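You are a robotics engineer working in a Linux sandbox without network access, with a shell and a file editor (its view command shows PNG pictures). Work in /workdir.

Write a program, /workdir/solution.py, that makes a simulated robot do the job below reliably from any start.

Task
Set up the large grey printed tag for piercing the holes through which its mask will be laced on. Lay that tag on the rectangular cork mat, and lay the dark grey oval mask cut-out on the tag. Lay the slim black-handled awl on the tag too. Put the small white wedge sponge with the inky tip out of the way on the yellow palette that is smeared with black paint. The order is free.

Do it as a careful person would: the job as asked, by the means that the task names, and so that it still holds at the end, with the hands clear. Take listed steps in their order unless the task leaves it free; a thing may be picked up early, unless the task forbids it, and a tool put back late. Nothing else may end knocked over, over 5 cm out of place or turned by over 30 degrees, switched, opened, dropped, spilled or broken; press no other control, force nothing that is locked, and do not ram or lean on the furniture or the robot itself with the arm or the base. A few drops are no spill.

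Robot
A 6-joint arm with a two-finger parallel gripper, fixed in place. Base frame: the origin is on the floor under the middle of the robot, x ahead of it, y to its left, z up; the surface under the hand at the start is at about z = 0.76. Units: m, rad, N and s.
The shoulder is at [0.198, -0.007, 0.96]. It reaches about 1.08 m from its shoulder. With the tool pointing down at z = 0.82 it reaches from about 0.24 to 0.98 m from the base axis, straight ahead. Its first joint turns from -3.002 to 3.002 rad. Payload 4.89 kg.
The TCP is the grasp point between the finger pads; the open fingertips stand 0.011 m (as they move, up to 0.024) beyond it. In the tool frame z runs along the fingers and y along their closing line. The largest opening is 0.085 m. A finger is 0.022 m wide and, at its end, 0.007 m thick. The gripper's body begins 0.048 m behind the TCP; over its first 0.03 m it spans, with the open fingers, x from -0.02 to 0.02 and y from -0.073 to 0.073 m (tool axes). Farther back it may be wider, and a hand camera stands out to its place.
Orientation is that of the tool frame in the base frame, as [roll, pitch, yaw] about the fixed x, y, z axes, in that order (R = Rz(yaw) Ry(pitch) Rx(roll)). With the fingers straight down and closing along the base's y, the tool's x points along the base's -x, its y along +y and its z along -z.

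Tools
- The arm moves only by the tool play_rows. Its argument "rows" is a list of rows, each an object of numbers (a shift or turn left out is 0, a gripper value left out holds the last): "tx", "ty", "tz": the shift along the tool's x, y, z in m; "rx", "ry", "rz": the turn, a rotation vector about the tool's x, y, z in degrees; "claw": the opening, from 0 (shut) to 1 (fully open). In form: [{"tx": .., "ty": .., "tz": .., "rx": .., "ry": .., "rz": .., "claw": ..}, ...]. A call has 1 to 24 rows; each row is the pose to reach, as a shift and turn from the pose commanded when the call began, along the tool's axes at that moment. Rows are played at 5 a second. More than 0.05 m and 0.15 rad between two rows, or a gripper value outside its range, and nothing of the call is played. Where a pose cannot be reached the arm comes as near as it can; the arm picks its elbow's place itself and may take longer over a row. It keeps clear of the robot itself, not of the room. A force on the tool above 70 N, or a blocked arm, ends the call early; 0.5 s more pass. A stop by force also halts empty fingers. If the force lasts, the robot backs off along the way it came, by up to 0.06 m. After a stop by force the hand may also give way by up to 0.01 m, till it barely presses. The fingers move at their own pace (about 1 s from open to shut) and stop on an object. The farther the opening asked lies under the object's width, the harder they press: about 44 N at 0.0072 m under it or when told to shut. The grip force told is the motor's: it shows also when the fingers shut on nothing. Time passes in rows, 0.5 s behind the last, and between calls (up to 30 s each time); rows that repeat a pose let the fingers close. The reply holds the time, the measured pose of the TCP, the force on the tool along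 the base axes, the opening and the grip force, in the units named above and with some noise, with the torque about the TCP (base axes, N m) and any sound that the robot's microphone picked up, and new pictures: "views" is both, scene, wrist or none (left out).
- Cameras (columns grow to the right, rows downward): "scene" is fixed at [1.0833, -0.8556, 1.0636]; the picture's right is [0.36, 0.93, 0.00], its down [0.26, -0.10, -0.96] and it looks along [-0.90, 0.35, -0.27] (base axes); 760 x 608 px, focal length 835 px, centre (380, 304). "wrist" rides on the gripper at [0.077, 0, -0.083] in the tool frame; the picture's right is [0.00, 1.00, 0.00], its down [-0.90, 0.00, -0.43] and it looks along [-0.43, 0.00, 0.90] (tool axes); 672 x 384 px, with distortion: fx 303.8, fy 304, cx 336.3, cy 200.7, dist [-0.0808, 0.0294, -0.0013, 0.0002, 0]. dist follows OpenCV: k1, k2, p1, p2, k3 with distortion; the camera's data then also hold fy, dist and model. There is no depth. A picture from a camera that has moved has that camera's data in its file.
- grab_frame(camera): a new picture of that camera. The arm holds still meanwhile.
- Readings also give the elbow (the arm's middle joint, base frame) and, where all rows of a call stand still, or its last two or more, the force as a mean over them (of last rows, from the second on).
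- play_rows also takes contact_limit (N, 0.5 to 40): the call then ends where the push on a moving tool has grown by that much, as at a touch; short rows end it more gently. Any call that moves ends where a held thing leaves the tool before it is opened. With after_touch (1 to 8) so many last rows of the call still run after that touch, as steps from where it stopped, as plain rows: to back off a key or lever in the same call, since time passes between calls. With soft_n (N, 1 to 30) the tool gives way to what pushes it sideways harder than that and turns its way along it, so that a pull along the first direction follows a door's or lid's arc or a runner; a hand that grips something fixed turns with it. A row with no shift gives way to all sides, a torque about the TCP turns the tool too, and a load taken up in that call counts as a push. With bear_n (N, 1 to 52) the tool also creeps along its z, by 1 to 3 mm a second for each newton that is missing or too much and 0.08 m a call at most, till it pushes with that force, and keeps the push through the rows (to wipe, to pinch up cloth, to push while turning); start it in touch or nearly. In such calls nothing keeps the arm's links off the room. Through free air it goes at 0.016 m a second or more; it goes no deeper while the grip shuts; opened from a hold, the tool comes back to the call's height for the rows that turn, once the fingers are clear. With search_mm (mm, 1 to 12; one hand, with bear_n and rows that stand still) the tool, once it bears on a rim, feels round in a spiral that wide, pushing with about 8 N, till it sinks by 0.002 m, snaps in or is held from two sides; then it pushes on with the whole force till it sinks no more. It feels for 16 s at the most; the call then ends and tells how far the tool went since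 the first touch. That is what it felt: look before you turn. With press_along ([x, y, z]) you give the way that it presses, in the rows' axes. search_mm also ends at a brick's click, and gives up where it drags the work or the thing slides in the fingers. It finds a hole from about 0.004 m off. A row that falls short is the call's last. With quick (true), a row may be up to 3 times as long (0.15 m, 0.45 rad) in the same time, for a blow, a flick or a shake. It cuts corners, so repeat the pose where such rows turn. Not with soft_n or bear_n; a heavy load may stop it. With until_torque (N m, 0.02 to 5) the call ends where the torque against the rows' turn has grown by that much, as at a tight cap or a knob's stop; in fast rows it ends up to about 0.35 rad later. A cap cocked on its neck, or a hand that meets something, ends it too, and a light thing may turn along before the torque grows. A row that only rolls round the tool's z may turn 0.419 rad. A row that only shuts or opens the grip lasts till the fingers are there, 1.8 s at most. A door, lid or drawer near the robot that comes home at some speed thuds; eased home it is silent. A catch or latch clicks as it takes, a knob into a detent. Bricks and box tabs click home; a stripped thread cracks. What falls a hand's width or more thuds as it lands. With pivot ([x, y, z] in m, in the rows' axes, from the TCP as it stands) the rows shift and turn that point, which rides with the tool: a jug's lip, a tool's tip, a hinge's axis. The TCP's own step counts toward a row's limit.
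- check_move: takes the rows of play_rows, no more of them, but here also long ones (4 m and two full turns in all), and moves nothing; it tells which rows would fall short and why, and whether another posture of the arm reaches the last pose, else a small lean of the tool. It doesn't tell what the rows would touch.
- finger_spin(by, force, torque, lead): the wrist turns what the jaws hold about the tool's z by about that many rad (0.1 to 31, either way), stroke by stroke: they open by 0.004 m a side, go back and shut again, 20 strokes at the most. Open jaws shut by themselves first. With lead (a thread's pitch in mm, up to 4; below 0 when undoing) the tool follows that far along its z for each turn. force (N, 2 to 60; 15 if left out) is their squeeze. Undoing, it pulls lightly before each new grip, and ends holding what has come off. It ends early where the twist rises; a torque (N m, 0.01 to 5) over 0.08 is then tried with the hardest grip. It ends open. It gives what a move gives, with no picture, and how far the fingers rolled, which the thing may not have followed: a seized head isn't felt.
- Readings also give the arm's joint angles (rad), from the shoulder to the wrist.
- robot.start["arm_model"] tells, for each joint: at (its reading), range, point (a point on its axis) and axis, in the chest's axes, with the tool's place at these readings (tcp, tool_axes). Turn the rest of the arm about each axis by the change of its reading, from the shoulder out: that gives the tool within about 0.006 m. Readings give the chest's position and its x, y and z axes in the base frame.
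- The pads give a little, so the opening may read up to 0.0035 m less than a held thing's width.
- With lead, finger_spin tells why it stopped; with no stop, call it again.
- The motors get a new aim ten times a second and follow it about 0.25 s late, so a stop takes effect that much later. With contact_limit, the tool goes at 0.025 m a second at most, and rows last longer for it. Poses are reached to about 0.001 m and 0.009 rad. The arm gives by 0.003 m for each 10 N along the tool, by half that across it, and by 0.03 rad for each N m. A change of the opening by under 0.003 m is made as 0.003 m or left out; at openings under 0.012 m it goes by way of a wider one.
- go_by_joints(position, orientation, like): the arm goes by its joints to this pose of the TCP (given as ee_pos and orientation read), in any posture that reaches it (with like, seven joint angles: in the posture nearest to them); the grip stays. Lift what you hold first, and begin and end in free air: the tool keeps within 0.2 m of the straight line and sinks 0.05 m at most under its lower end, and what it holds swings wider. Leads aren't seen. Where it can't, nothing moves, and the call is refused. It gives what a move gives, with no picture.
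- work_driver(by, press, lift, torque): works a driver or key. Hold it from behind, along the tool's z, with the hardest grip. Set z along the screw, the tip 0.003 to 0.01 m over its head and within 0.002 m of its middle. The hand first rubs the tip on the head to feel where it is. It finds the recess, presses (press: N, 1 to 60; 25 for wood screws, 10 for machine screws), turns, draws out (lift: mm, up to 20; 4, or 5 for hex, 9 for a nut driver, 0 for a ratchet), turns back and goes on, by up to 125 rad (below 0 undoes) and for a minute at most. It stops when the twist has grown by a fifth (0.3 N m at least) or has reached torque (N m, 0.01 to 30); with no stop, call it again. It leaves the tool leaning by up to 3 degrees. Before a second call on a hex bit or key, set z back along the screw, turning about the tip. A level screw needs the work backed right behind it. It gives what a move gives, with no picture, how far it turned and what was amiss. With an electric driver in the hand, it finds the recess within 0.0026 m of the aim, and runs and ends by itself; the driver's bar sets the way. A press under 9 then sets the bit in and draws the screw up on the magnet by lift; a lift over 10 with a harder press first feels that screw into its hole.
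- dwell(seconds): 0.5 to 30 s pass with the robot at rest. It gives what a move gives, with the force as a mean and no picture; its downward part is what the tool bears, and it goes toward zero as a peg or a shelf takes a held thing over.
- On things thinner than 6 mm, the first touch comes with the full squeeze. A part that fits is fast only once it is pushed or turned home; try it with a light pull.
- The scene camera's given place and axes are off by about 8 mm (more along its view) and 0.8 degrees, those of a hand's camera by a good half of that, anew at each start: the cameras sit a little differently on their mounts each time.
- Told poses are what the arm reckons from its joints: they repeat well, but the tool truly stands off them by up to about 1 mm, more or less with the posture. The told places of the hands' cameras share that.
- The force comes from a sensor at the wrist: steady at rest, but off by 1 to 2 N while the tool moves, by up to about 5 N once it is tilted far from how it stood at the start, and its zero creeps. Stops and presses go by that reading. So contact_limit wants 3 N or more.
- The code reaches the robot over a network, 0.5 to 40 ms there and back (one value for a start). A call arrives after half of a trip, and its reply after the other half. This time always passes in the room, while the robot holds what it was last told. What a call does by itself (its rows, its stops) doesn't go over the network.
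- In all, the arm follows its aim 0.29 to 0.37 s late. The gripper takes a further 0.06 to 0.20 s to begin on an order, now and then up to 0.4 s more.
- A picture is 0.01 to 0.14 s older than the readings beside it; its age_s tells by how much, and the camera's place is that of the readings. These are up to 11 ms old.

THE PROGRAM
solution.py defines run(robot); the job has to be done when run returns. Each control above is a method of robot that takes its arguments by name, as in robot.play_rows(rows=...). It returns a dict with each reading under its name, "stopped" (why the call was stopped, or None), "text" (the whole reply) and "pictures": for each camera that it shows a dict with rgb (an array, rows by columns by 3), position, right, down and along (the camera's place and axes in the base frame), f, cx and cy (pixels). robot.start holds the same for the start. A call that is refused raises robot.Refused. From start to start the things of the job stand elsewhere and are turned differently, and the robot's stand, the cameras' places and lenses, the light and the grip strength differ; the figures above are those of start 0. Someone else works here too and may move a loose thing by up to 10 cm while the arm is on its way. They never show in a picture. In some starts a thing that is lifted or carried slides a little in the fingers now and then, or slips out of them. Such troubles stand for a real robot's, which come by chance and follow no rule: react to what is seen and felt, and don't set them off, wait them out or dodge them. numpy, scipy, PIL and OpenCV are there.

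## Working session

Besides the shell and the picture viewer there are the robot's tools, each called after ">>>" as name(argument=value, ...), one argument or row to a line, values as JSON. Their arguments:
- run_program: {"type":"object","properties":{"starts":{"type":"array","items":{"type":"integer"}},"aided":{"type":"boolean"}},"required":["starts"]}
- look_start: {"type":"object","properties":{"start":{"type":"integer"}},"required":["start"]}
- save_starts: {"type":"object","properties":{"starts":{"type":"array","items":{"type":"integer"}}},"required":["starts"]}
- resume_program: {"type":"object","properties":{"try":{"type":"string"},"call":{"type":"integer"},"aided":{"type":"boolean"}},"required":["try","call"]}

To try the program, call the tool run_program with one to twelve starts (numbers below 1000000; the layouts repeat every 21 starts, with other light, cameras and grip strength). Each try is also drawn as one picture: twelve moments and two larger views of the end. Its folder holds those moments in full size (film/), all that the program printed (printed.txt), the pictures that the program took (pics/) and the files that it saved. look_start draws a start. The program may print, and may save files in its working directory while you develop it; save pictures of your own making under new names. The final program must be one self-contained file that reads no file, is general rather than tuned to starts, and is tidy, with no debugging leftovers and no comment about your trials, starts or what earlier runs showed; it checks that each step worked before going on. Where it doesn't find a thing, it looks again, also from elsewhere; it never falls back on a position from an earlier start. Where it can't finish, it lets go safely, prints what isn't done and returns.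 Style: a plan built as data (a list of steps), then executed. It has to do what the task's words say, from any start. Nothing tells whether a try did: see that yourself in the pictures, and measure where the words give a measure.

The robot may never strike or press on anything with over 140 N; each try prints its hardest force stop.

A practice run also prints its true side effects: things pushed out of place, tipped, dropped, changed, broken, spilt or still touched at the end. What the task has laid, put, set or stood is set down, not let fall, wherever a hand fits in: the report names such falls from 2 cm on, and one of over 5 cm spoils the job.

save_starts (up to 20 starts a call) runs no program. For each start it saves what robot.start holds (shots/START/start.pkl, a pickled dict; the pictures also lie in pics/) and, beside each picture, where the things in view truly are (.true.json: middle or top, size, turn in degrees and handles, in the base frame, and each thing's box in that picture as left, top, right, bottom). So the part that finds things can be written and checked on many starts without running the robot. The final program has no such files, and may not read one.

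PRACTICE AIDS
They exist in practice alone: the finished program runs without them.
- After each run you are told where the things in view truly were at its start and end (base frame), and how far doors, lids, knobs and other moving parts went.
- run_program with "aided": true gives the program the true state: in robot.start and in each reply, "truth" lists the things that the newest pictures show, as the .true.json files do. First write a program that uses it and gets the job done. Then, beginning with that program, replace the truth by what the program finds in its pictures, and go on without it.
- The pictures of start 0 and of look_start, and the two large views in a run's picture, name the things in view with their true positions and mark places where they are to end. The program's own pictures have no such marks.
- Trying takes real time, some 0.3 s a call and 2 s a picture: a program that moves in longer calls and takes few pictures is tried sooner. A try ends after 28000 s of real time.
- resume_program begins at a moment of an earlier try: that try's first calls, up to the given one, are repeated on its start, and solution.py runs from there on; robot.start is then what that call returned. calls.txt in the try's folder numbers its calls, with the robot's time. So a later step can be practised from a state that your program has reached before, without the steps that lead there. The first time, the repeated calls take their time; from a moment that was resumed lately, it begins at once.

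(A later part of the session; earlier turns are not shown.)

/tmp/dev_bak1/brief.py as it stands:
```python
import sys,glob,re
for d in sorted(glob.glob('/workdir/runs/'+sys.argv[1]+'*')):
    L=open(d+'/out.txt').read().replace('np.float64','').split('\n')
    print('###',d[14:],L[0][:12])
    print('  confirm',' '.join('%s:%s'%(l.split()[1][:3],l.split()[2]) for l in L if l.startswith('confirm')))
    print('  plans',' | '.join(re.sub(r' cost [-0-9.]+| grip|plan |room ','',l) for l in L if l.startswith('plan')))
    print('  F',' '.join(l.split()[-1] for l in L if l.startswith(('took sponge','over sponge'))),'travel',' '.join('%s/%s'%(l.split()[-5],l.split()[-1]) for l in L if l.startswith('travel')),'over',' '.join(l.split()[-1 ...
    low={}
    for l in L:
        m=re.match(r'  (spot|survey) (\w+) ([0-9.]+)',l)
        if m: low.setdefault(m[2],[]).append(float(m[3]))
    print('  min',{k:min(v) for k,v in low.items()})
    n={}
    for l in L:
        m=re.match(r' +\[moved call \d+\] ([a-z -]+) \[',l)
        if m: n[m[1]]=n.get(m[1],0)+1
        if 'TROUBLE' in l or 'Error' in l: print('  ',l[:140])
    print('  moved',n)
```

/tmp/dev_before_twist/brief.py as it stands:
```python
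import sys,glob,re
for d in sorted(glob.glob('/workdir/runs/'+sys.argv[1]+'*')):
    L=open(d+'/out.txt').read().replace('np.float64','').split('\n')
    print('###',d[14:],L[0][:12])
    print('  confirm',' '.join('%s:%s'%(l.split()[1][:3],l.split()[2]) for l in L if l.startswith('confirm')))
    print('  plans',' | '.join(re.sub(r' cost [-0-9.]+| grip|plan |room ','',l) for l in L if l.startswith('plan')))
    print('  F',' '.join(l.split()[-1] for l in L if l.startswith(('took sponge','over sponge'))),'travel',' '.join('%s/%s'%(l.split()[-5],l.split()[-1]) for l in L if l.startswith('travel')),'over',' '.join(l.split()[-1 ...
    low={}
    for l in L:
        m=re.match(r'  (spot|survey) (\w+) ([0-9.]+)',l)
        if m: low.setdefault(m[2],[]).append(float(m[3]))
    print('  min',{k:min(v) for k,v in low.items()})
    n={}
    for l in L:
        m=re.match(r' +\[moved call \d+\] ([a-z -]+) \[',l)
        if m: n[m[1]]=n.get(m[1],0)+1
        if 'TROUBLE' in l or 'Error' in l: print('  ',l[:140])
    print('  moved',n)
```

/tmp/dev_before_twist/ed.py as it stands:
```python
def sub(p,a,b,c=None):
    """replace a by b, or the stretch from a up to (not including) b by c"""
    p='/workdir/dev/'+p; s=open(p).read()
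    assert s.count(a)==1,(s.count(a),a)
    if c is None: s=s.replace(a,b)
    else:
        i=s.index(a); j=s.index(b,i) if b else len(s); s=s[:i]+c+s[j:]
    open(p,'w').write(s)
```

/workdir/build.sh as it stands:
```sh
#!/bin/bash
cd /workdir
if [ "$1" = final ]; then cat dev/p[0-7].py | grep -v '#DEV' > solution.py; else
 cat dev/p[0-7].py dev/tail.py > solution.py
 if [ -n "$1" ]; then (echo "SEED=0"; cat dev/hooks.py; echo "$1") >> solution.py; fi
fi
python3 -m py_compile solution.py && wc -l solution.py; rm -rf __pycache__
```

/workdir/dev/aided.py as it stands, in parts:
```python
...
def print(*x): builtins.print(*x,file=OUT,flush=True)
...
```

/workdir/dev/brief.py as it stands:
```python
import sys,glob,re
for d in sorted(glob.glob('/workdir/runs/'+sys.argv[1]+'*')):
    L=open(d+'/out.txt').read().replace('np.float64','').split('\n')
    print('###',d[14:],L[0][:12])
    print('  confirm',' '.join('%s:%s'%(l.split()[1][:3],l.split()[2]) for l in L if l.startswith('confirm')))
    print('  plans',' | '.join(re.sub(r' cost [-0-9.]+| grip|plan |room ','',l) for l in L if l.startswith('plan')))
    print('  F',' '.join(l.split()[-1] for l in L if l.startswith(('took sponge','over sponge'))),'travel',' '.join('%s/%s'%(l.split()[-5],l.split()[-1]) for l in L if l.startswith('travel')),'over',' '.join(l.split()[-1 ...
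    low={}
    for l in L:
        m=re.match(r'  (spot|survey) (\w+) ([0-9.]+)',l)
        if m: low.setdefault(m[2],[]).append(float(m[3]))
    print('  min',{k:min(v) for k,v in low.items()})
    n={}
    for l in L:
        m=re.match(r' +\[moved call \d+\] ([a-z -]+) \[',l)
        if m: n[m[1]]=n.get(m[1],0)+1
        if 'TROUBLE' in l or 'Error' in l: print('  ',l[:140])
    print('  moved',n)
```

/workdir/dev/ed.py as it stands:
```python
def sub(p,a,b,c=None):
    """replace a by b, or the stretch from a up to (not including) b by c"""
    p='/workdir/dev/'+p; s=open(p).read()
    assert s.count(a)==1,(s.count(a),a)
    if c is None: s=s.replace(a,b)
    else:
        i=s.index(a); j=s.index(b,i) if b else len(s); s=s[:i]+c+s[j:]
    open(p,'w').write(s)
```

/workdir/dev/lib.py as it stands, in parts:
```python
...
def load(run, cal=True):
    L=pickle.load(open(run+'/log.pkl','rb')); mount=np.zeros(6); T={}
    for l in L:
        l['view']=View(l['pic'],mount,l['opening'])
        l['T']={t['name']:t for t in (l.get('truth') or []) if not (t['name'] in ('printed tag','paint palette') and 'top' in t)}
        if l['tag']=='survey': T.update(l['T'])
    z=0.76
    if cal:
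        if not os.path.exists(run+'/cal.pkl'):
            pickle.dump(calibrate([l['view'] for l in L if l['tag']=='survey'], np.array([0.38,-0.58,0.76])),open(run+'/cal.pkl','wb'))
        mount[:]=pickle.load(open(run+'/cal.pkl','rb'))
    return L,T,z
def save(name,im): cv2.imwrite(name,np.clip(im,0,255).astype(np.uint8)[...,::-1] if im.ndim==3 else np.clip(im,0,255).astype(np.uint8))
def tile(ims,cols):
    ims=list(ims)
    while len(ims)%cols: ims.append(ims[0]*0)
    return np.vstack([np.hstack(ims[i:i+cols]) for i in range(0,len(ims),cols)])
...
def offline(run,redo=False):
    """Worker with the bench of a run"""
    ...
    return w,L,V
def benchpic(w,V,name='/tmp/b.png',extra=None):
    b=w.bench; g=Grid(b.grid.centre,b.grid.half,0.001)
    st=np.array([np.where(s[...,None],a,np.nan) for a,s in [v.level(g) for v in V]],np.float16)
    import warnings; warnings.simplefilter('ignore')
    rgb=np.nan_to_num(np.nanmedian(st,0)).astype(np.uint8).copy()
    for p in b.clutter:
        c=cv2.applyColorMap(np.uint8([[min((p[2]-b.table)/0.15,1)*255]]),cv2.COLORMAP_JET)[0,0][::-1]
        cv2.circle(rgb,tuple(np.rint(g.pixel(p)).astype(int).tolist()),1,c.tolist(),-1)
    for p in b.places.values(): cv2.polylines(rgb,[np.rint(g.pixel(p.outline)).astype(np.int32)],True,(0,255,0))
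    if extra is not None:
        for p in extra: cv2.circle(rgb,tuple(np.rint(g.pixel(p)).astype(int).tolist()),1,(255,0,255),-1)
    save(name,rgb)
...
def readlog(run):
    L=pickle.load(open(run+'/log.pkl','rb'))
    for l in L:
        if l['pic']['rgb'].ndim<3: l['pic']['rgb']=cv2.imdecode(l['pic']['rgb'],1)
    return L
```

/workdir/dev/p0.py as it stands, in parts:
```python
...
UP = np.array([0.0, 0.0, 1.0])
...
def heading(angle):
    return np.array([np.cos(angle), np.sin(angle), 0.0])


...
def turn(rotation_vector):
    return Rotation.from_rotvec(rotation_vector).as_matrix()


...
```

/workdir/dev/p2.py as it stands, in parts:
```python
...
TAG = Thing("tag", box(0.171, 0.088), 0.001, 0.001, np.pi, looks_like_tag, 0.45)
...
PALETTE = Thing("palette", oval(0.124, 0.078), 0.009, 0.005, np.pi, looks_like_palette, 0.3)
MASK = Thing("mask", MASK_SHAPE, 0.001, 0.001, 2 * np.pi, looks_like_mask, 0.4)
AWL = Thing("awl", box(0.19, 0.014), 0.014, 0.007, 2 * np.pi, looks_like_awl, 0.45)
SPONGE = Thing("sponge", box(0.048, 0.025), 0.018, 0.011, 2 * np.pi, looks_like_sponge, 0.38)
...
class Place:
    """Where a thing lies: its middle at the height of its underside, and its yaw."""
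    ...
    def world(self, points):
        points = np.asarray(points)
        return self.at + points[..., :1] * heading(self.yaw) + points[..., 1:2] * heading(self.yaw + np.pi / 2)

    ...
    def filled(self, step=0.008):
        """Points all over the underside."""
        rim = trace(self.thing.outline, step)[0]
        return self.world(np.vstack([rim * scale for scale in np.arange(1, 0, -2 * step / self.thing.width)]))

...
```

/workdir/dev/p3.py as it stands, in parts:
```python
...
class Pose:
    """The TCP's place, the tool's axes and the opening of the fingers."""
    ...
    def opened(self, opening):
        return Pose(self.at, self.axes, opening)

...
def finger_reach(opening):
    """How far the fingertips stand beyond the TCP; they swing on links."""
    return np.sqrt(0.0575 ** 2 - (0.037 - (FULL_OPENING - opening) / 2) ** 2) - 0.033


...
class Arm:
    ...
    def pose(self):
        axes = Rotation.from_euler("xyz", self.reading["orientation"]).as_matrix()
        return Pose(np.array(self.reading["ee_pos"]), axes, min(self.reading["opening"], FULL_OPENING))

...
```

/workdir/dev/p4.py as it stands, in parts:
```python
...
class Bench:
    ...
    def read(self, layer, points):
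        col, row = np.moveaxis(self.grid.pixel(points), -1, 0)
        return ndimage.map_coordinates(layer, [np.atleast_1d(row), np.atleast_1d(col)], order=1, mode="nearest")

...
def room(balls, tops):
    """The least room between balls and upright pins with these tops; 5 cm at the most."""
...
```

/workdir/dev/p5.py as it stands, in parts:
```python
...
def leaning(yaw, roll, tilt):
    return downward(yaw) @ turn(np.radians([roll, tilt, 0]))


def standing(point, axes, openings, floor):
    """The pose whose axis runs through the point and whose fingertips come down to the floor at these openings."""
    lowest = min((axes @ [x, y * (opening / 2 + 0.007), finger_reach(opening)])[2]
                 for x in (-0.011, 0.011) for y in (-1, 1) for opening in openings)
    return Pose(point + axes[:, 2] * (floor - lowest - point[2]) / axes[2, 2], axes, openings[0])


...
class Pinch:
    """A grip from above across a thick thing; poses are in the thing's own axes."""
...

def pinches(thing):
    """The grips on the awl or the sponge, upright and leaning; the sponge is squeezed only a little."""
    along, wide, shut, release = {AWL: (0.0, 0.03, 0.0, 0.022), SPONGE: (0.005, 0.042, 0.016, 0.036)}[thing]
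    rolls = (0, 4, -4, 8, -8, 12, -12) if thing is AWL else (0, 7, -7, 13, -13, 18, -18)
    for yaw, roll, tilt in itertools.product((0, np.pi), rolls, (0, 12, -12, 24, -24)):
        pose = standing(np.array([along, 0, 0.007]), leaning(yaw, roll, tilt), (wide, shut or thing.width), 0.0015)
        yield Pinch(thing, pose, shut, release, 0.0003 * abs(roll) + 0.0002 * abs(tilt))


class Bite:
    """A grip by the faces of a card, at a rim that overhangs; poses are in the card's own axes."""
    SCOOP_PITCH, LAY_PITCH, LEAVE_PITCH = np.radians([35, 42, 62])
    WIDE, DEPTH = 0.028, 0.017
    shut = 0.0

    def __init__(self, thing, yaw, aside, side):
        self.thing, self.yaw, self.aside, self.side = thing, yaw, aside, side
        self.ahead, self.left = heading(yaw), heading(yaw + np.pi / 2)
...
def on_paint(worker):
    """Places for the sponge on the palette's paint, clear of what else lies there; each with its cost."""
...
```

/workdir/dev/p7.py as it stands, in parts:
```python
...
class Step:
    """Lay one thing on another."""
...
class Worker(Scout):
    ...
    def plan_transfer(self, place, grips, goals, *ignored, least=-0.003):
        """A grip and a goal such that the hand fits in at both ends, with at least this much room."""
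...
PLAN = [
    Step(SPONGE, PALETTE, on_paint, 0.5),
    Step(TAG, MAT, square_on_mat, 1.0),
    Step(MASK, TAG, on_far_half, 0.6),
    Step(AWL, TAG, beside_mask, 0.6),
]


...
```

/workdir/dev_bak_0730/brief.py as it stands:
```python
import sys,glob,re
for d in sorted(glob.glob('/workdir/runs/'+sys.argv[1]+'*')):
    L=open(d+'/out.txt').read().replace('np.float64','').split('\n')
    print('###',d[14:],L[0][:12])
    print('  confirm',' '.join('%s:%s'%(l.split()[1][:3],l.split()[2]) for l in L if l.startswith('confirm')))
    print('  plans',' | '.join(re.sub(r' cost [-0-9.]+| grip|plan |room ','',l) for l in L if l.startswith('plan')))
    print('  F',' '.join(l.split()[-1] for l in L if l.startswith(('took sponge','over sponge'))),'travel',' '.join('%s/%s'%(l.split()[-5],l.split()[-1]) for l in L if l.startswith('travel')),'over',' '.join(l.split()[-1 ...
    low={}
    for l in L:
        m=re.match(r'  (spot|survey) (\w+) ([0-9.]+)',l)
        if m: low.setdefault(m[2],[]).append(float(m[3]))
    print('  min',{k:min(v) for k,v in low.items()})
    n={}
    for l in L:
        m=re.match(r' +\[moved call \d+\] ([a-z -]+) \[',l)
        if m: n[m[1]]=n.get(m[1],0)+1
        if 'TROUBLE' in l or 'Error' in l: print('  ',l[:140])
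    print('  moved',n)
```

```bash
cd /workdir; python3 dev/brief.py 037 | grep -v "confirm\|plans"; grep -h "^travel" runs/037*/out.txt | awk '$3<-0.67 && $2<0.45 || $4<-0.67 && $3<0.45' ; grep -v "pic\|spot\|survey" runs/037_start164/out.txt | cut -c1-150 | head -60
```

```text
### 037_start158 table 0.7604
  F 0.0 1.8 1.9 travel 0.00/0.011 0.00/0.025 0.00/0.023 0.00/0.021 over -0.0232 -0.0036 -0.0144 -0.0059 -0.0219 -0.0001 -0.0144 -0.0059
  min {'mat': 0.83, 'palette': 0.44, 'tag': 0.77, 'mask': 0.83, 'awl': 0.61, 'sponge': 0.61}
   TROUBLE the sponge is not in the fingers
  moved {'wedge sponge': 2, 'printed tag': 4, 'mask cut-out': 2, 'awl': 2}
### 037_start159 table 0.7605
  F 1.4 1.6 travel 0.04/0.013 0.00/0.025 0.00/0.025 0.00/0.022 0.04/0.026 over -0.0214 -0.0093 -0.0155 -0.0094 -0.0203 -0.009 -0.016 -0.0094
  min {'mat': 0.85, 'palette': 0.6, 'tag': 0.75, 'mask': 0.67, 'awl': 0.6, 'sponge': 0.6}
  moved {'wedge sponge': 2, 'awl': 3, 'printed tag': 4, 'mask cut-out': 2}
### 037_start160 table 0.7601
  F 1.3 1.1 travel 0.04/0.008 0.00/0.025 0.00/0.024 0.00/0.028 over -0.0214 -0.0096 -0.0172 -0.0088 -0.023 -0.0093 -0.0172 -0.0088
  min {'mat': 0.77, 'palette': 0.53, 'tag': 0.75, 'mask': 0.82, 'awl': 0.62, 'sponge': 0.34}
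  moved {'wedge sponge': 2, 'printed tag': 4, 'mask cut-out': 2, 'thread spool': 1, 'awl': 2}
### 037_start161 table 0.7598
  F 1.2 1.1 travel 0.00/0.012 0.00/0.025 0.00/0.025 0.00/0.019 0.00/0.017 over -0.0223 -0.0075 -0.0164 -0.0094 -0.022 -0.0048 -0.0159 -0.0094
  min {'mat': 0.83, 'palette': 0.49, 'tag': 0.75, 'mask': 0.76, 'awl': 0.55, 'sponge': 0.6}
  moved {'wedge sponge': 2, 'awl': 3, 'printed tag': 4, 'mask cut-out': 2, 'thread spool': 1}
### 037_start162 table 0.7604
  F 0.1 1.7 1.3 travel 0.04/0.010 0.00/0.025 0.00/0.024 0.00/0.027 over -0.0204 -0.0093 -0.014 -0.0067 -0.0192 -0.0085 -0.014 -0.0067
  min {'mat': 0.78, 'palette': 0.51, 'tag': 0.79, 'mask': 0.93, 'awl': 0.71, 'sponge': 0.59}
   TROUBLE the sponge is not in the fingers
  moved {'wedge sponge': 3, 'printed tag': 4, 'mask cut-out': 2, 'awl': 2}
### 037_start163 table 0.7598
  F 0.7 1.1 travel 0.04/0.014 0.00/0.025 0.00/0.023 0.00/0.020 over -0.0198 -0.0119 -0.0172 -0.01 -0.0202 -0.0103 -0.0171 -0.01
  min {'mat': 0.82, 'palette': 0.62, 'tag': 0.73, 'mask': 0.86, 'awl': 0.57, 'sponge': 0.56}
  moved {'wedge sponge': 2, 'printed tag': 4, 'mask cut-out': 2, 'awl': 2}
### 037_start164 table 0.7603
  F 0.0 0.0 0.0 2.1 1.2 travel 0.04/0.007 0.00/0.025 0.00/0.021 0.04/0.027 over -0.0204 -0.0099 -0.015 -0.0093 -0.0236 -0.0102 -0.015 -0.0093
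  min {'mat': 0.86, 'palette': 0.46, 'tag': 0.75, 'mask': 0.83, 'awl': 0.61, 'sponge': 0.23}
   TROUBLE the sponge is not in the fingers
   TROUBLE the sponge is not in the fingers
   TROUBLE stopped in row 7: the force on the tool changed by as much as was asked; the commanded pose now lies on the row's line, as far along
   TROUBLE stopped in row 7: the force on the tool changed by as much as was asked; the commanded pose now lies on the row's line, as far along
   TROUBLE the sponge is not in the fingers
  moved {'wedge sponge': 3, 'awl': 3, 'printed tag': 4, 'mask cut-out': 2, 'thread spool': 1}
### 037_start165 table 0.7598
  F 1.3 1.2 travel 0.08/0.011 0.00/0.025 0.00/0.023 0.04/0.020 over -0.0218 -0.0066 -0.0146 -0.0106 -0.0217 -0.0069 -0.0146 -0.0106
  min {'mat': 0.81, 'palette': 0.48, 'tag': 0.77, 'mask': 0.82, 'awl': 0.65, 'sponge': 0.51}
  moved {'wedge sponge': 2, 'printed tag': 4, 'mask cut-out': 2, 'awl': 2}
travel [ 0.414 -0.786  0.822] lift 0.00 aside 0.08 room 0.011
travel [ 0.314 -0.75   0.823] lift 0.04 aside 0.08 room 0.013
travel [ 0.375 -0.75   0.822] lift 0.04 aside 0.12 room 0.008
travel [ 0.308 -0.753  0.823] lift 0.00 aside 0.08 room 0.012
travel [ 0.375 -0.821  0.823] lift 0.04 aside 0.12 room 0.010
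travel [ 0.385 -0.68   0.822] lift 0.04 aside 0.12 room 0.014
travel [ 0.31  -0.751  0.822] lift 0.04 aside 0.08 room 0.007
travel [ 0.341 -0.715  0.822] lift 0.08 aside 0.08 room 0.011
table 0.7603 [-0.0044  0.0008  0.0083  0.0007 -0.0029 -0.0014]
== lay the sponge on the palette  t=67.4
plan sponge room 0.0041 cost 0.0069 grip cost 0.0069
confirm sponge 0.94
took sponge 0.016 0.0
TROUBLE the sponge is not in the fingers
plan sponge room 0.0048 cost 0.0078 grip cost 0.0078
confirm sponge 0.52
took sponge 0.0165 0.0
TROUBLE the sponge is not in the fingers
     [moved call 70] wedge sponge [ 0.23  -0.588  0.767] -> [ 0.235 -0.584  0.767] None None
plan sponge room -0.0010 cost 0.0000 grip cost 0.0000
confirm sponge 0.84
TROUBLE stopped in row 7: the force on the tool changed by as much as was asked; the commanded pose now lies on the row's line, as far along as the to
plan sponge room -0.0008 cost 0.0000 grip cost 0.0000
confirm sponge 0.82
TROUBLE stopped in row 7: the force on the tool changed by as much as was asked; the commanded pose now lies on the row's line, as far along as the to
     [moved call 92] awl [ 0.205 -0.512  0.767] -> [ 0.214 -0.501  0.767] 136.0 74
plan sponge room 0.0051 cost 0.0078 grip cost 0.0078
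confirm sponge 0.59
took sponge 0.016 0.0
TROUBLE the sponge is not in the fingers
plan sponge room 0.0015 cost 0.0024 grip cost 0.0024
confirm sponge 0.73
took sponge 0.0147 2.1
travel [ 0.31  -0.751  0.822] lift 0.04 aside 0.08 room 0.007
over sponge 0.0147 1.2
     [moved call 115] wedge sponge [ 0.235 -0.584  0.767] -> [ 0.307 -0.751  0.798] None None
confirm palette 0.69
touch dz 0.0003 [0.2, 0.6, 0.9]
     [moved call 122] wedge sponge [ 0.307 -0.751  0.798] -> [ 0.307 -0.751  0.775] None None
overhang sponge -0.0204
== lay the tag on the mat  t=314.4
slide cost 1.0 effort 1.0 to [ 0.278 -0.369] twist 0 stretches 2 F 3.5
confirm tag 0.96
   push F 0.3 z 0.7844
   push F 3.6 z 0.7845
   push F 1.1 z 0.7844
     [moved call 141] printed tag [ 0.42  -0.517  0.761] -> [ 0.35  -0.441  0.761] -137.0 0
slide cost 0.5 effort 0.5 to [ 0.28  -0.368] twist 0 stretches 1 F 3.5
confirm tag 0.95
   push F -0.1 z 0.7845
   push F 2.5 z 0.7845
   push F 2.7 z 0.7843
     [moved call 154] printed tag [ 0.35  -0.441  0.761] -> [ 0.281 -0.367  0.761] -137.0 0
plan tag room 0.0140 cost 0.0025 bite 223 -0.049 -1 lay -45
confirm tag 0.82
took tag 0.0013 22.4
travel [ 0.606 -0.622  0.858] lift 0.00 aside 0.00 room 0.025
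over tag 0.0013 22.8
     [moved call 162] printed tag [ 0.281 -0.367  0.761] -> [ 0.668 -0.618  0.826] -48.0 42
confirm mat 0.66
touch dz 0.0005 [-0.1, 3.3, -2.0]
     [moved call 171] printed tag [ 0.668 -0.618  0.826] -> [ 0.666 -0.617  0.769] -44.0 0
overhang tag -0.0099
== lay the mask on the tag  t=446.5
plan mask room 0.0101 cost 0.0127 bite 315 0 -1 lay -134
confirm mask 0.56
took mask 0.0008 22.9
travel [ 0.695 -0.606  0.85 ] lift 0.00 aside 0.04 room 0.021
```

View /workdir/runs/037_start164/film.png

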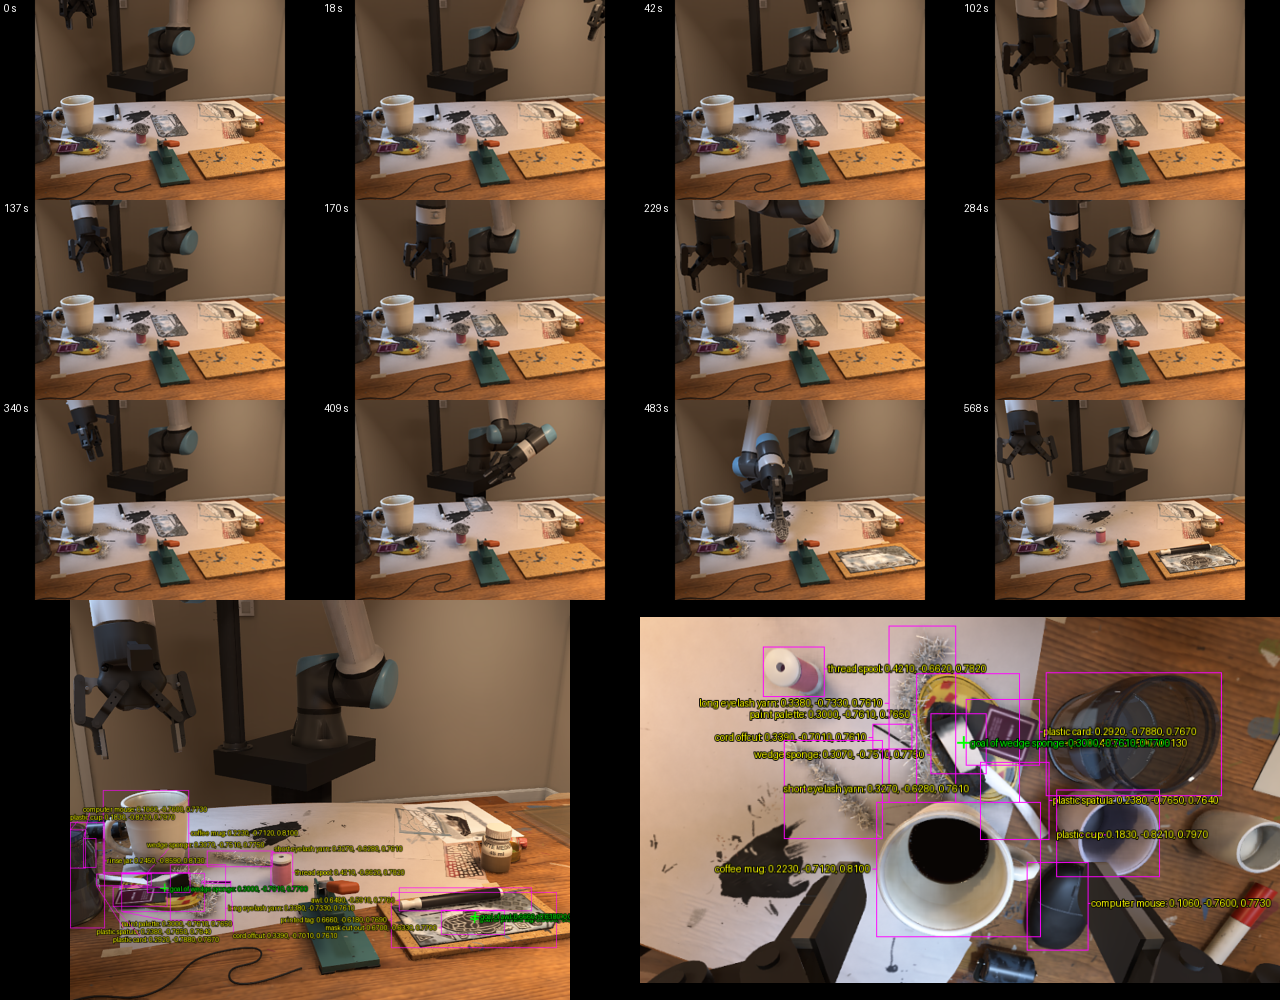

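```bash
cd /workdir; for n in 158 162 164; do echo "## $n"; sed -n '/== lay the sponge/,/^over sponge/p' runs/037_start$n/out.txt | head -42 | cut -c1-130; done; sed -n 44,60p runs/037_start158/calls.txt | cut -c1-220; grep -c "not in the fingers" runs/0[23]*/out.txt | grep -v ":0"
```

```text
## 158
== lay the sponge on the palette  t=70.5
  pic 18
  spot palette 0.72 [ 0.4076 -0.7947  0.7604] 2 err 2mm
  pic 19
  spot sponge 0.77 [ 0.3301 -0.6215  0.7604] -17 err 6mm
plan sponge room 0.0140 cost 0.0081 grip cost 0.0069
  pic 20
confirm sponge 0.92
took sponge 0.0167 0.0
TROUBLE the sponge is not in the fingers
  pic 21
  spot palette 0.73 [ 0.4076 -0.7955  0.7604] 2 err 2mm
  pic 22
  spot sponge 0.77 [ 0.333  -0.6189  0.7604] -24 err 5mm
plan sponge room 0.0136 cost 0.0036 grip cost 0.0024
  pic 23
confirm sponge 0.33
took sponge 0.0136 1.8
travel [ 0.414 -0.786  0.822] lift 0.00 aside 0.08 room 0.011
over sponge 0.0136 1.9
== lay the sponge on the palette  t=420.1
  pic 46
  spot palette 0.67 [ 0.4076 -0.7955  0.7604] 0 err 2mm
  spot sponge 0.74 [ 0.4166 -0.7879  0.7694] -180 err 8mm
overhang sponge -0.0219
== lay the tag on the mat  t=434.9
  spot mat 0.83 [ 0.7732 -0.6499  0.7604] 45 err 0mm
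  spot tag 0.77 [ 0.7744 -0.6595  0.7684] 42 err 1mm
overhang tag -0.0001
== lay the mask on the tag  t=434.9
  spot tag 0.77 [ 0.7744 -0.6595  0.7684] 42 err 1mm
  spot mask 0.84 [ 0.7897 -0.6659  0.7694] 13 err 0mm
overhang mask -0.0144
== lay the awl on the tag  t=434.9
  spot tag 0.77 [ 0.7744 -0.6595  0.7684] 42 err 1mm
  spot awl 0.61 [ 0.7529 -0.6341  0.7694] -139 err 11mm
overhang awl -0.0059
## 162
== lay the sponge on the palette  t=74.0
  pic 18
  spot palette 0.75 [ 0.3718 -0.8317  0.7604] 0 err 1mm
  pic 19
  spot sponge 0.77 [ 0.295  -0.657   0.7604] -17 err 6mm
plan sponge room 0.0134 cost 0.0069 grip cost 0.0069
  pic 20
confirm sponge 0.91
took sponge 0.016 0.1
TROUBLE the sponge is not in the fingers
     [moved call 56] wedge sponge [ 0.301 -0.659  0.767] -> [ 0.284 -0.68   0.767] None None
  pic 21
  spot palette 0.74 [ 0.3718 -0.8317  0.7604] 0 err 1mm
  pic 22
  spot sponge 0.78 [ 0.2778 -0.6797  0.7604] -9 err 6mm
plan sponge room 0.0085 cost 0.0075 grip cost 0.0048
  pic 23
confirm sponge 0.44
took sponge 0.0141 1.7
travel [ 0.375 -0.821  0.823] lift 0.04 aside 0.12 room 0.010
over sponge 0.0141 1.3
== lay the sponge on the palette  t=446.3
  pic 46
  spot palette 0.75 [ 0.3718 -0.8317  0.7604] 0 err 1mm
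  spot sponge 0.77 [ 0.3734 -0.8227  0.7694] -160 err 9mm
overhang sponge -0.0192
== lay the tag on the mat  t=461.6
  spot mat 0.78 [ 0.7362 -0.6865  0.7604] 45 err 1mm
  spot tag 0.79 [ 0.7362 -0.6917  0.7684] 46 err 1mm
overhang tag -0.0085
== lay the mask on the tag  t=461.6
  spot tag 0.79 [ 0.7362 -0.6917  0.7684] 46 err 1mm
  spot mask 0.94 [ 0.7435 -0.706   0.7694] -104 err 0mm
overhang mask -0.014
== lay the awl on the tag  t=461.6
  spot tag 0.79 [ 0.7362 -0.6917  0.7684] 46 err 1mm
  spot awl 0.71 [ 0.7131 -0.6685  0.7694] -134 err 10mm
overhang awl -0.0067
## 164
== lay the sponge on the palette  t=67.4
  pic 18
  spot palette 0.70 [ 0.3014 -0.7595  0.7603] 0 err 2mm
  pic 19
  spot sponge 0.77 [ 0.2234 -0.5867  0.7603] -14 err 7mm
plan sponge room 0.0041 cost 0.0069 grip cost 0.0069
  pic 20
confirm sponge 0.94
took sponge 0.016 0.0
TROUBLE the sponge is not in the fingers
  pic 21
  spot palette 0.69 [ 0.3014 -0.7595  0.7603] 0 err 2mm
  pic 22
  spot sponge 0.77 [ 0.2284 -0.5817  0.7603] -43 err 6mm
plan sponge room 0.0048 cost 0.0078 grip cost 0.0078
  pic 23
confirm sponge 0.52
took sponge 0.0165 0.0
TROUBLE the sponge is not in the fingers
     [moved call 70] wedge sponge [ 0.23  -0.588  0.767] -> [ 0.235 -0.584  0.767] None None
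  pic 24
  spot palette 0.71 [ 0.3014 -0.7595  0.7603] 0 err 2mm
  pic 25
  spot sponge 0.75 [ 0.2307 -0.5804  0.7603] -46 err 6mm
plan sponge room -0.0010 cost 0.0000 grip cost 0.0000
  pic 26
confirm sponge 0.84
TROUBLE stopped in row 7: the force on the tool changed by as much as was asked; the commanded pose now lies on the row's line, as
  pic 27
  spot palette 0.65 [ 0.3014 -0.7595  0.7603] 0 err 2mm
  pic 28
  spot sponge 0.80 [ 0.2307 -0.5796  0.7603] -48 err 6mm
plan sponge room -0.0008 cost 0.0000 grip cost 0.0000
  pic 29
confirm sponge 0.82
TROUBLE stopped in row 7: the force on the tool changed by as much as was asked; the commanded pose now lies on the row's line, as
     [moved call 92] awl [ 0.205 -0.512  0.767] -> [ 0.214 -0.501  0.767] 136.0 74
  pic 30
  spot palette 0.71 [ 0.3022 -0.7595  0.7603] 0 err 3mm
  pic 31
  spot sponge 0.77 [ 0.2307 -0.5804  0.7603] -48 err 6mm
plan sponge room 0.0051 cost 0.0078 grip cost 0.0078
44 108.5 s play_rows
45 108.5 s grab_frame
46 118.6 s play_rows
47 121.6 s play_rows
48 121.6 s grab_frame
49 122.7 s play_rows
50 124.7 s play_rows
51 126.5 s play_rows
52 128.3 s play_rows
53 129.3 s play_rows
54 131.3 s play_rows
55 133.8 s play_rows
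56 133.8 s grab_frame
57 137.2 s play_rows
58 137.2 s grab_frame
59 146.5 s play_rows
60 148.1 s play_rows
runs/036_start152/out.txt:1
runs/036_start154/out.txt:1
runs/036_start156/out.txt:1
runs/037_start158/out.txt:1
runs/037_start162/out.txt:1
runs/037_start164/out.txt:3
```

```bash
cd /workdir; for d in runs/02[0-9]_* runs/03*; do [ -f $d/out.txt ] && awk -v d=$d '/^plan sponge/{c=$NF; r=$4} /^took sponge/{print c, $3, $4, r, substr(d,6)}' $d/out.txt; done | sort | awk '{k=$1; s[k]=s[k]" "$2"/"$3"("substr($5,1,3)")"} END{for(k in s) print k, s[k]}' | sort; python3 - <<'E'
import json
t=json.load(open('/workdir/shots/0/pics/000_scene.true.json'))
t=t if isinstance(t,list) else t.get('things',t)
for x in t:
    if 'sponge' in x['name']: print(x)
E
cat > /tmp/a.py <<'E'
exec(open('/workdir/dev/lib.py').read())
ims=[]
for r,idx in (('037_start158',(20,23)),('037_start162',(20,23)),('037_start164',(20,23,26,32,35))):
    L=readlog('/workdir/runs/'+r)
    for i in idx:
        im=L[i]['pic']['rgb'][110:384,180:500].copy(); 
        ax=L[i]['rot']; z=ax[:,2]
        cv2.putText(im,'%s %d'%(r[-3:],i),(2,14),0,0.5,(0,255,255),1)
        ims.append(im)
        t=[t for t in L[i]['truth'] if 'sponge' in t['name']]
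        if t: print(r,i,np.round((np.array(t[0]['centre'])-L[i]['pos']),4),np.round(ax[:,0],2),np.round(ax[:,1],2),np.round(z,2))
save('/tmp/b.png',tile(ims,3))
E
python3 /tmp/a.py
```

```text
0.0021  0.0164/1.8(036)
0.0024  0.0136/1.8(037) 0.0143/2.1(036) 0.0144/1.8(020) 0.0147/1.5(020) 0.0147/2.1(037) 0.0148/2.4(036) 0.0149/1.9(020) 0.016/2.3(020) 0.0163/1.6(036) 0.0164/1.6(031) 0.0165/1.8(036)
0.0045  0.0144/1.5(035) 0.015/1.7(035) 0.0156/1.1(031) 0.0156/1.3(036) 0.016/1.2(036) 0.016/1.2(037) 0.0163/1.1(035) 0.0164/1.0(026)
0.0048  0.0127/1.0(026) 0.0133/2.1(035) 0.0139/1.3(026) 0.0139/1.7(036) 0.0141/1.7(037) 0.0141/1.8(031) 0.0143/1.7(031) 0.0144/1.3(020) 0.0144/1.4(037) 0.0147/1.0(020) 0.0148/1.1(036) 0.0148/1.2(036) 0.0148/1.6(031) 0.0149/1.5(020) 0.0152/1.5(020) 0.0158/1.2(031) 0.0159/1.3(037) 0.016/0.8(031) 0.016/1.5(036) 0.0161/0.8(025) 0.0163/0.6(035) 0.0163/0.8(031) 0.0164/0.9(035) 0.0164/1.3(037) 0.0165/0.6(026) 0.0168/0.7(037)
0.0054  0.0165/0.5(036)
0.0069  0.016/0.0(037) 0.016/0.1(037) 0.0167/0.0(037)
0.0078  0.016/0.0(037) 0.0165/0.0(037)
0.0102  0.016/0.3(036)
{'name': 'wedge sponge', 'centre': [0.23, -0.588, 0.767], 'corners': [[0.24, -0.603, 0.762], [0.252, -0.579, 0.764], [0.209, -0.572, 0.765], [0.199, -0.591, 0.761]], 'top_z': 0.779, 'box': [311, 338, 338, 354]}
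037_start158 20 [ 0.0112 -0.0003 -0.0926] [ 0.87 -0.29  0.41] [-0.26 -0.96 -0.13] [ 0.43  0.   -0.9 ]
037_start158 23 [ 0.0038 -0.0019 -0.0914] [-0.9   0.39 -0.21] [ 0.4   0.92 -0.  ] [ 0.19 -0.09 -0.98]
037_start162 20 [ 0.0107 -0.0008 -0.0931] [ 0.87 -0.29  0.41] [-0.26 -0.96 -0.12] [ 0.42  0.   -0.91]
037_start162 23 [ 0.0106 -0.0008 -0.0912] [-0.9   0.15 -0.41] [0.16 0.99 0.  ] [ 0.4  -0.07 -0.91]
037_start164 20 [ 0.0125  0.0005 -0.0935] [ 0.88 -0.25  0.41] [-0.22 -0.97 -0.12] [ 0.42  0.02 -0.91]
037_start164 23 [ 0.0111  0.0019 -0.096 ] [-0.69  0.7  -0.2 ] [0.63 0.71 0.31] [ 0.36  0.08 -0.93]
037_start164 26 [ 0.0003  0.0007 -0.089 ] [ 0.69 -0.72  0.  ] [-0.72 -0.69  0.  ] [-0. -0. -1.]
037_start164 32 [ 0.0117  0.0016 -0.0968] [-0.63  0.75 -0.21] [0.69 0.66 0.31] [ 0.37  0.05 -0.93]
037_start164 35 [-0.0012  0.0026 -0.0909] [ 0.62 -0.76 -0.21] [-0.78 -0.63  0.  ] [-0.13  0.16 -0.98]
```

View /tmp/b.png

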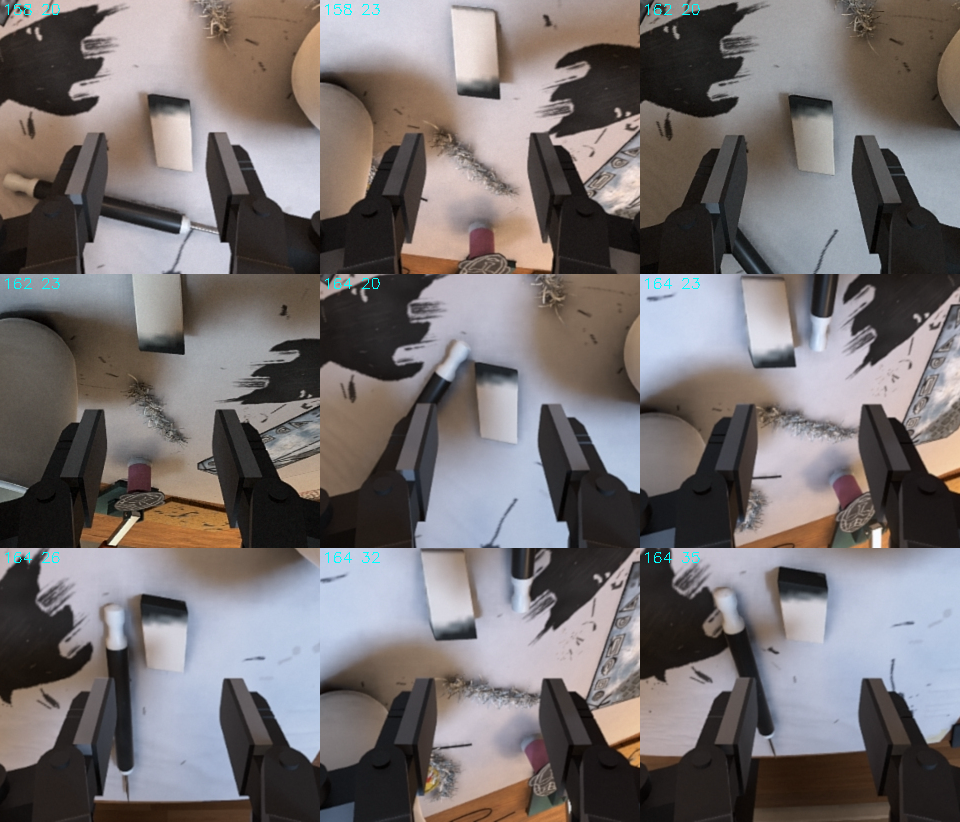

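```bash
cd /workdir; cat > /tmp/a.py <<'E'
exec(open('/workdir/dev/lib.py').read())
def hold(pose):
    w=0.016
    tips=pose.world(np.array([[x,y*w/2,finger_reach(w)] for y in (-1,1) for x in np.linspace(-0.011,0.011,9)]))
    h=np.interp(tips[:,0],[-0.024,0.024],[0.003,0.018],right=0)
    return np.maximum(h-tips[:,2],0).reshape(2,-1).mean(1).min()
for along in (0.005,0.008,0.011):
    print('along',along)
    for roll in (0,7,13,18):
        print(roll,[ '%d: %.1f'%(t,1000*hold(standing(np.array([along,0,0.007]),leaning(0,roll,t),(0.042,0.016),0.0015))) for t in (-24,-12,0,12,24)])
print(leaning(0,0,24))
# measured
for r in sorted(glob.glob('/workdir/runs/03[1567]*')):
    T=open(r+'/out.txt').read().split('\n'); L=None
    for i,l in enumerate(T):
        if l.startswith('took sponge'):
            pic=[int(x.split()[1]) for x in T[:i] if x.startswith('  pic')][-1]
            sp=[x for x in T[:i] if x.startswith('  spot sponge')][-1].replace('[',' ').replace(']',' ').split()
            at=np.array(list(map(float,sp[3:6]))); yaw=np.radians(float(sp[6]))
            L=L or pickle.load(open(r+'/log.pkl','rb'))
            R=turn(-UP*yaw); p=Pose(R@(L[pic]['pos']-UP*0.07-at),R@L[pic]['rot'],0.016)
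            print('H %.1f'%(1000*hold(p)),l.split()[2:],'z',np.round(p.axes[:,2],2),r[-12:])
E
python3 /tmp/a.py > /tmp/o.txt; grep -v "^H" /tmp/o.txt; grep "^H" /tmp/o.txt | sort -k2 -n
```

```text
along 0.005
0 ['-24: 6.1', '-12: 8.1', '0: 10.6', '12: 8.5', '24: 6.2']
7 ['-24: 4.3', '-12: 5.5', '0: 7.8', '12: 5.6', '24: 3.2']
13 ['-24: 2.5', '-12: 3.0', '0: 4.5', '12: 2.1', '24: 0.2']
18 ['-24: 1.3', '-12: 1.3', '0: 1.8', '12: 0.0', '24: 0.0']
along 0.008
0 ['-24: 7.0', '-12: 9.0', '0: 11.5', '12: 9.4', '24: 7.2']
7 ['-24: 5.0', '-12: 6.4', '0: 8.7', '12: 6.5', '24: 4.1']
13 ['-24: 3.0', '-12: 3.7', '0: 5.4', '12: 3.0', '24: 0.6']
18 ['-24: 1.7', '-12: 1.8', '0: 2.5', '12: 0.2', '24: 0.0']
along 0.011
0 ['-24: 7.8', '-12: 9.9', '0: 12.4', '12: 10.4', '24: 8.1']
7 ['-24: 5.7', '-12: 7.3', '0: 9.6', '12: 7.4', '24: 5.1']
13 ['-24: 3.6', '-12: 4.4', '0: 6.4', '12: 4.0', '24: 1.4']
18 ['-24: 1.3', '-12: 2.3', '0: 3.3', '12: 0.8', '24: 0.0']
[[ 9.13545458e-01  6.12323400e-17  4.06736643e-01]
 [ 0.00000000e+00 -1.00000000e+00  0.00000000e+00]
 [ 4.06736643e-01  0.00000000e+00 -9.13545458e-01]]
H 0.0 ['0.016', '0.0'] z [ 0.21  0.31 -0.93] 037_start164
H 0.1 ['0.0165', '0.0'] z [ 0.21  0.3  -0.93] 037_start164
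H 1.0 ['0.016', '0.3'] z [-0.4  -0.3  -0.86] 036_start152
H 2.0 ['0.0165', '0.5'] z [ 0.01  0.31 -0.95] 036_start156
H 2.9 ['0.016', '0.0'] z [ 0.41  0.12 -0.91] 037_start164
H 3.7 ['0.016', '0.1'] z [ 0.41  0.13 -0.91] 037_start162
H 3.9 ['0.0167', '0.0'] z [ 0.41  0.13 -0.9 ] 037_start158
H 4.7 ['0.0159', '1.3'] z [ 0.41  0.   -0.91] 037_start160
H 4.8 ['0.016', '1.2'] z [ 0.2  -0.12 -0.97] 036_start154
H 5.1 ['0.0144', '1.5'] z [ 0.21 -0.12 -0.97] 035_start148
H 5.1 ['0.0168', '0.7'] z [ 0.4   0.01 -0.91] 037_start163
H 5.3 ['0.0133', '2.1'] z [ 0.41  0.   -0.91] 035_start146
H 5.3 ['0.0144', '1.4'] z [ 0.4  -0.   -0.92] 037_start159
H 5.3 ['0.0158', '1.2'] z [ 0.4   0.01 -0.91] 031_start142
H 5.4 ['0.0156', '1.3'] z [ 0.21 -0.12 -0.97] 036_start155
H 5.4 ['0.016', '1.2'] z [ 0.21 -0.12 -0.97] 037_start161
H 5.4 ['0.0164', '1.3'] z [ 0.4   0.   -0.92] 037_start165
H 5.6 ['0.015', '1.7'] z [ 0.21 -0.12 -0.97] 035_start150
H 5.7 ['0.0148', '1.2'] z [ 0.4  -0.   -0.92] 036_start153
H 5.7 ['0.0163', '1.1'] z [ 0.21 -0.13 -0.97] 035_start151
H 5.8 ['0.0143', '1.7'] z [ 0.4  -0.   -0.92] 031_start141
H 5.8 ['0.0163', '0.8'] z [ 0.41 -0.   -0.91] 031_start139
H 5.9 ['0.0141', '1.8'] z [ 0.41 -0.   -0.91] 031_start140
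H 6.0 ['0.0148', '1.1'] z [ 0.41 -0.   -0.91] 036_start152
H 6.0 ['0.0156', '1.1'] z [ 0.21 -0.12 -0.97] 031_start144
H 6.2 ['0.0148', '1.6'] z [ 0.41  0.01 -0.91] 031_start145
H 6.2 ['0.016', '0.8'] z [ 0.41  0.   -0.91] 031_start138
H 6.2 ['0.016', '1.5'] z [ 0.41 -0.   -0.91] 036_start156
H 6.5 ['0.0164', '0.9'] z [ 0.41  0.   -0.91] 035_start149
H 6.6 ['0.0163', '0.6'] z [ 0.41  0.   -0.91] 035_start147
H 6.8 ['0.0139', '1.7'] z [ 0.41 -0.   -0.91] 036_start157
H 6.8 ['0.0141', '1.7'] z [ 0.41 -0.   -0.91] 037_start162
H 6.8 ['0.0164', '1.8'] z [ 0.01  0.13 -0.99] 036_start152
H 7.6 ['0.0164', '1.6'] z [ 0.21  0.   -0.98] 031_start143
H 8.1 ['0.0143', '2.1'] z [-0.21 -0.   -0.98] 036_start156
H 8.1 ['0.0147', '2.1'] z [-0.21 -0.   -0.98] 037_start164
H 8.4 ['0.0136', '1.8'] z [ 0.21 -0.   -0.98] 037_start158
H 8.4 ['0.0148', '2.4'] z [ 0.21  0.01 -0.98] 036_start153
H 8.6 ['0.0163', '1.6'] z [ 0.21  0.   -0.98] 036_start155
H 8.9 ['0.0165', '1.8'] z [ 0.2  -0.   -0.98] 036_start157
```

```bash
cd /workdir; cat > /tmp/e.py <<'E'
exec(open('/workdir/dev/ed.py').read())
sub('p5.py','def pinches(thing):','class Bite:','''def wedge_overlap(pose):
    """How far, on average, the higher fingertip reaches down the side of the sponge, which tapers from its inky end."""
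    tips = [[x, side * pose.opening / 2, finger_reach(pose.opening)] for side in (-1, 1) for x in (-0.009, 0, 0.009)]
    along, _, height = pose.world(np.array(tips)).T
    top = np.interp(along / SPONGE.length, [-0.5, 0.5], [0.003, SPONGE.thickness])
    return np.maximum(top - height, 0).reshape(2, 3).mean(1).min()


def pinches(thing):
    """The grips on the awl or the sponge, upright and leaning; the sponge is squeezed only a little."""
    along, wide, shut, release = {AWL: (0.0, 0.03, 0.0, 0.022), SPONGE: (0.008, 0.042, 0.014, 0.036)}[thing]
    for yaw, roll, tilt in itertools.product((0, np.pi), (0, 4, -4, 8, -8, 12, -12), (0, 12, -12, 18, -18, 24, -24)):
        pose = standing(np.array([along, 0, 0.007]), leaning(yaw, roll, tilt), (wide, shut or thing.width), 0.0015)
        shallow = max(0.007 - wedge_overlap(pose.opened(shut)), 0) if thing is SPONGE else 0
        if shallow < 0.003:
            yield Pinch(thing, pose, shut, release, 0.0003 * abs(roll) + 0.0002 * abs(tilt) + 3 * shallow)


''')
sub('p7.py','''    Step(SPONGE, PALETTE, on_paint, 0.5),
    Step(TAG''','''    Step(TAG''')
sub('p7.py','''    Step(AWL, TAG, beside_mask, 0.6),
''','''    Step(AWL, TAG, beside_mask, 0.6),
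    Step(SPONGE, PALETTE, on_paint, 0.5),
''')
E
python3 /tmp/e.py; cat > /tmp/a.py <<'E'
exec(open('/workdir/dev/lib.py').read())
rng=np.random.default_rng(0)
for r in ('037_start158','037_start162','037_start163','037_start164','037_start165','037_start160'):
    w,L,V=offline(r); b=w.bench; w.seen_in[PALETTE]=L[18]['view']
    for t in (AWL,TAG,MASK): b.places.pop(t)
    p0=b.places[SPONGE]; goals=list(on_paint(w)); out=[]
    for k in range(13):
        while k:
            p=Place(SPONGE,p0.at+heading(rng.uniform(0,6.28))*rng.uniform(0.04,0.1),p0.yaw+rng.uniform(-0.5,0.5))
            if room(np.column_stack([p.filled(),np.zeros(len(p.filled()))]),b.clutter)>0.008: break
        else: p=p0
        b.places[SPONGE]=p
        plan=w.plan_transfer(p,list(pinches(SPONGE)),goals)
        d=np.round(100*(p.at-p0.at)[:2]).astype(int)
        out.append('%s:%s'%(d,'%.0f/%s'%(1000*wedge_overlap(plan[0].carrying),w.why.split()[1][:-1]) if plan else 'NONE'))
    print(r,' '.join(out))
E
python3 /tmp/a.py | grep -v survey
```

```text
Still running in the background as job /tmp/bash_jobs.1000/68b987c01d08 (pid 3852).
```

```bash
cd /workdir; J=/tmp/bash_jobs.1000/68b987c01d08; ls $J; cat $J/stdout $J/stderr; cat $J/rc; ps aux | grep a.py | head; grep -n "def wedge_overlap" dev/p5.py; grep -n -A6 "^PLAN" dev/p7.py
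```

```text
pid
rc
stderr
stdout
waiter
037_start158 [0 0]:8/0.014 [-4 -4]:7/0.014 [9 1]:9/0.014 [-7 -5]:9/0.013 [ 8 -4]:6/0.002 [ 3 -3]:5/0.000 [4 8]:9/0.014 [-2  6]:9/0.014 [6 6]:9/0.014 [-5 -4]:7/0.011 [ 8 -1]:9/0.014 [-9  1]:9/0.014 [-5  6]:9/0.014
037_start162 [0 0]:7/0.014 [-5 -3]:9/0.011 [ 4 -3]:5/0.008 [8 5]:9/0.014 [1 9]:9/0.014 [-3  4]:9/0.014 [-4  3]:9/0.014 [-5 -3]:9/0.011 [3 9]:9/0.014 [6 5]:9/0.014 [-9  4]:9/0.014 [-7  4]:9/0.014 [ 6 -2]:8/0.014
037_start163 [0 0]:7/0.014 [-7  0]:9/0.014 [-7  4]:9/0.014 [ 4 -2]:7/0.014 [ 9 -4]:5/0.014 [6 8]:9/0.014 [-6 -2]:9/0.013 [8 2]:9/0.014 [8 1]:9/0.014 [8 4]:9/0.014 [-4  5]:9/0.014 [-5 -2]:9/0.013 [ 4 -3]:4/0.000
037_start164 [0 0]:7/0.014 [-2  7]:9/0.014 [-8  5]:9/0.014 [ 6 -2]:7/0.014 [-8 -5]:8/0.014 [-8  5]:9/0.014 [6 0]:9/0.014 [ 4 -2]:8/0.014 [6 2]:9/0.014 [-10   1]:9/0.014 [-2  5]:9/0.014 [ 5 -5]:NONE [6 0]:7/0.014
037_start165 [0 0]:7/0.009 [ 9 -2]:9/0.014 [ 4 -4]:NONE [-7  6]:9/0.014 [-5 -2]:8/0.014 [-4 -1]:7/0.009 [-4 -2]:7/0.008 [ 7 -1]:9/0.013 [3 7]:9/0.014 [-7 -4]:7/0.014 [6 3]:9/0.014 [3 6]:9/0.014 [4 2]:9/0.014
037_start160 [0 0]:7/0.014 [-7  2]:9/0.014 [6 4]:9/0.014 [4 9]:9/0.014 [-9  1]:9/0.014 [9 0]:9/0.014 [-8  4]:9/0.014 [-4  8]:9/0.014 [-4  5]:9/0.014 [5 4]:9/0.014 [ 7 -1]:9/0.014 [ 6 -4]:9/0.014 [-4 -2]:9/0.014
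0
agent     3886  0.0  0.0   4320  2648 ?        S    08:13   0:00 grep a.py
48:def wedge_overlap(pose):
310:PLAN = [
311-    Step(TAG, MAT, square_on_mat, 1.0),
312-    Step(MASK, TAG, on_far_half, 0.6),
313-    Step(AWL, TAG, beside_mask, 0.6),
314-    Step(SPONGE, PALETTE, on_paint, 0.5),
315-]
316-
```

```bash
cd /workdir; ./build.sh
```

```text
1689 solution.py
```

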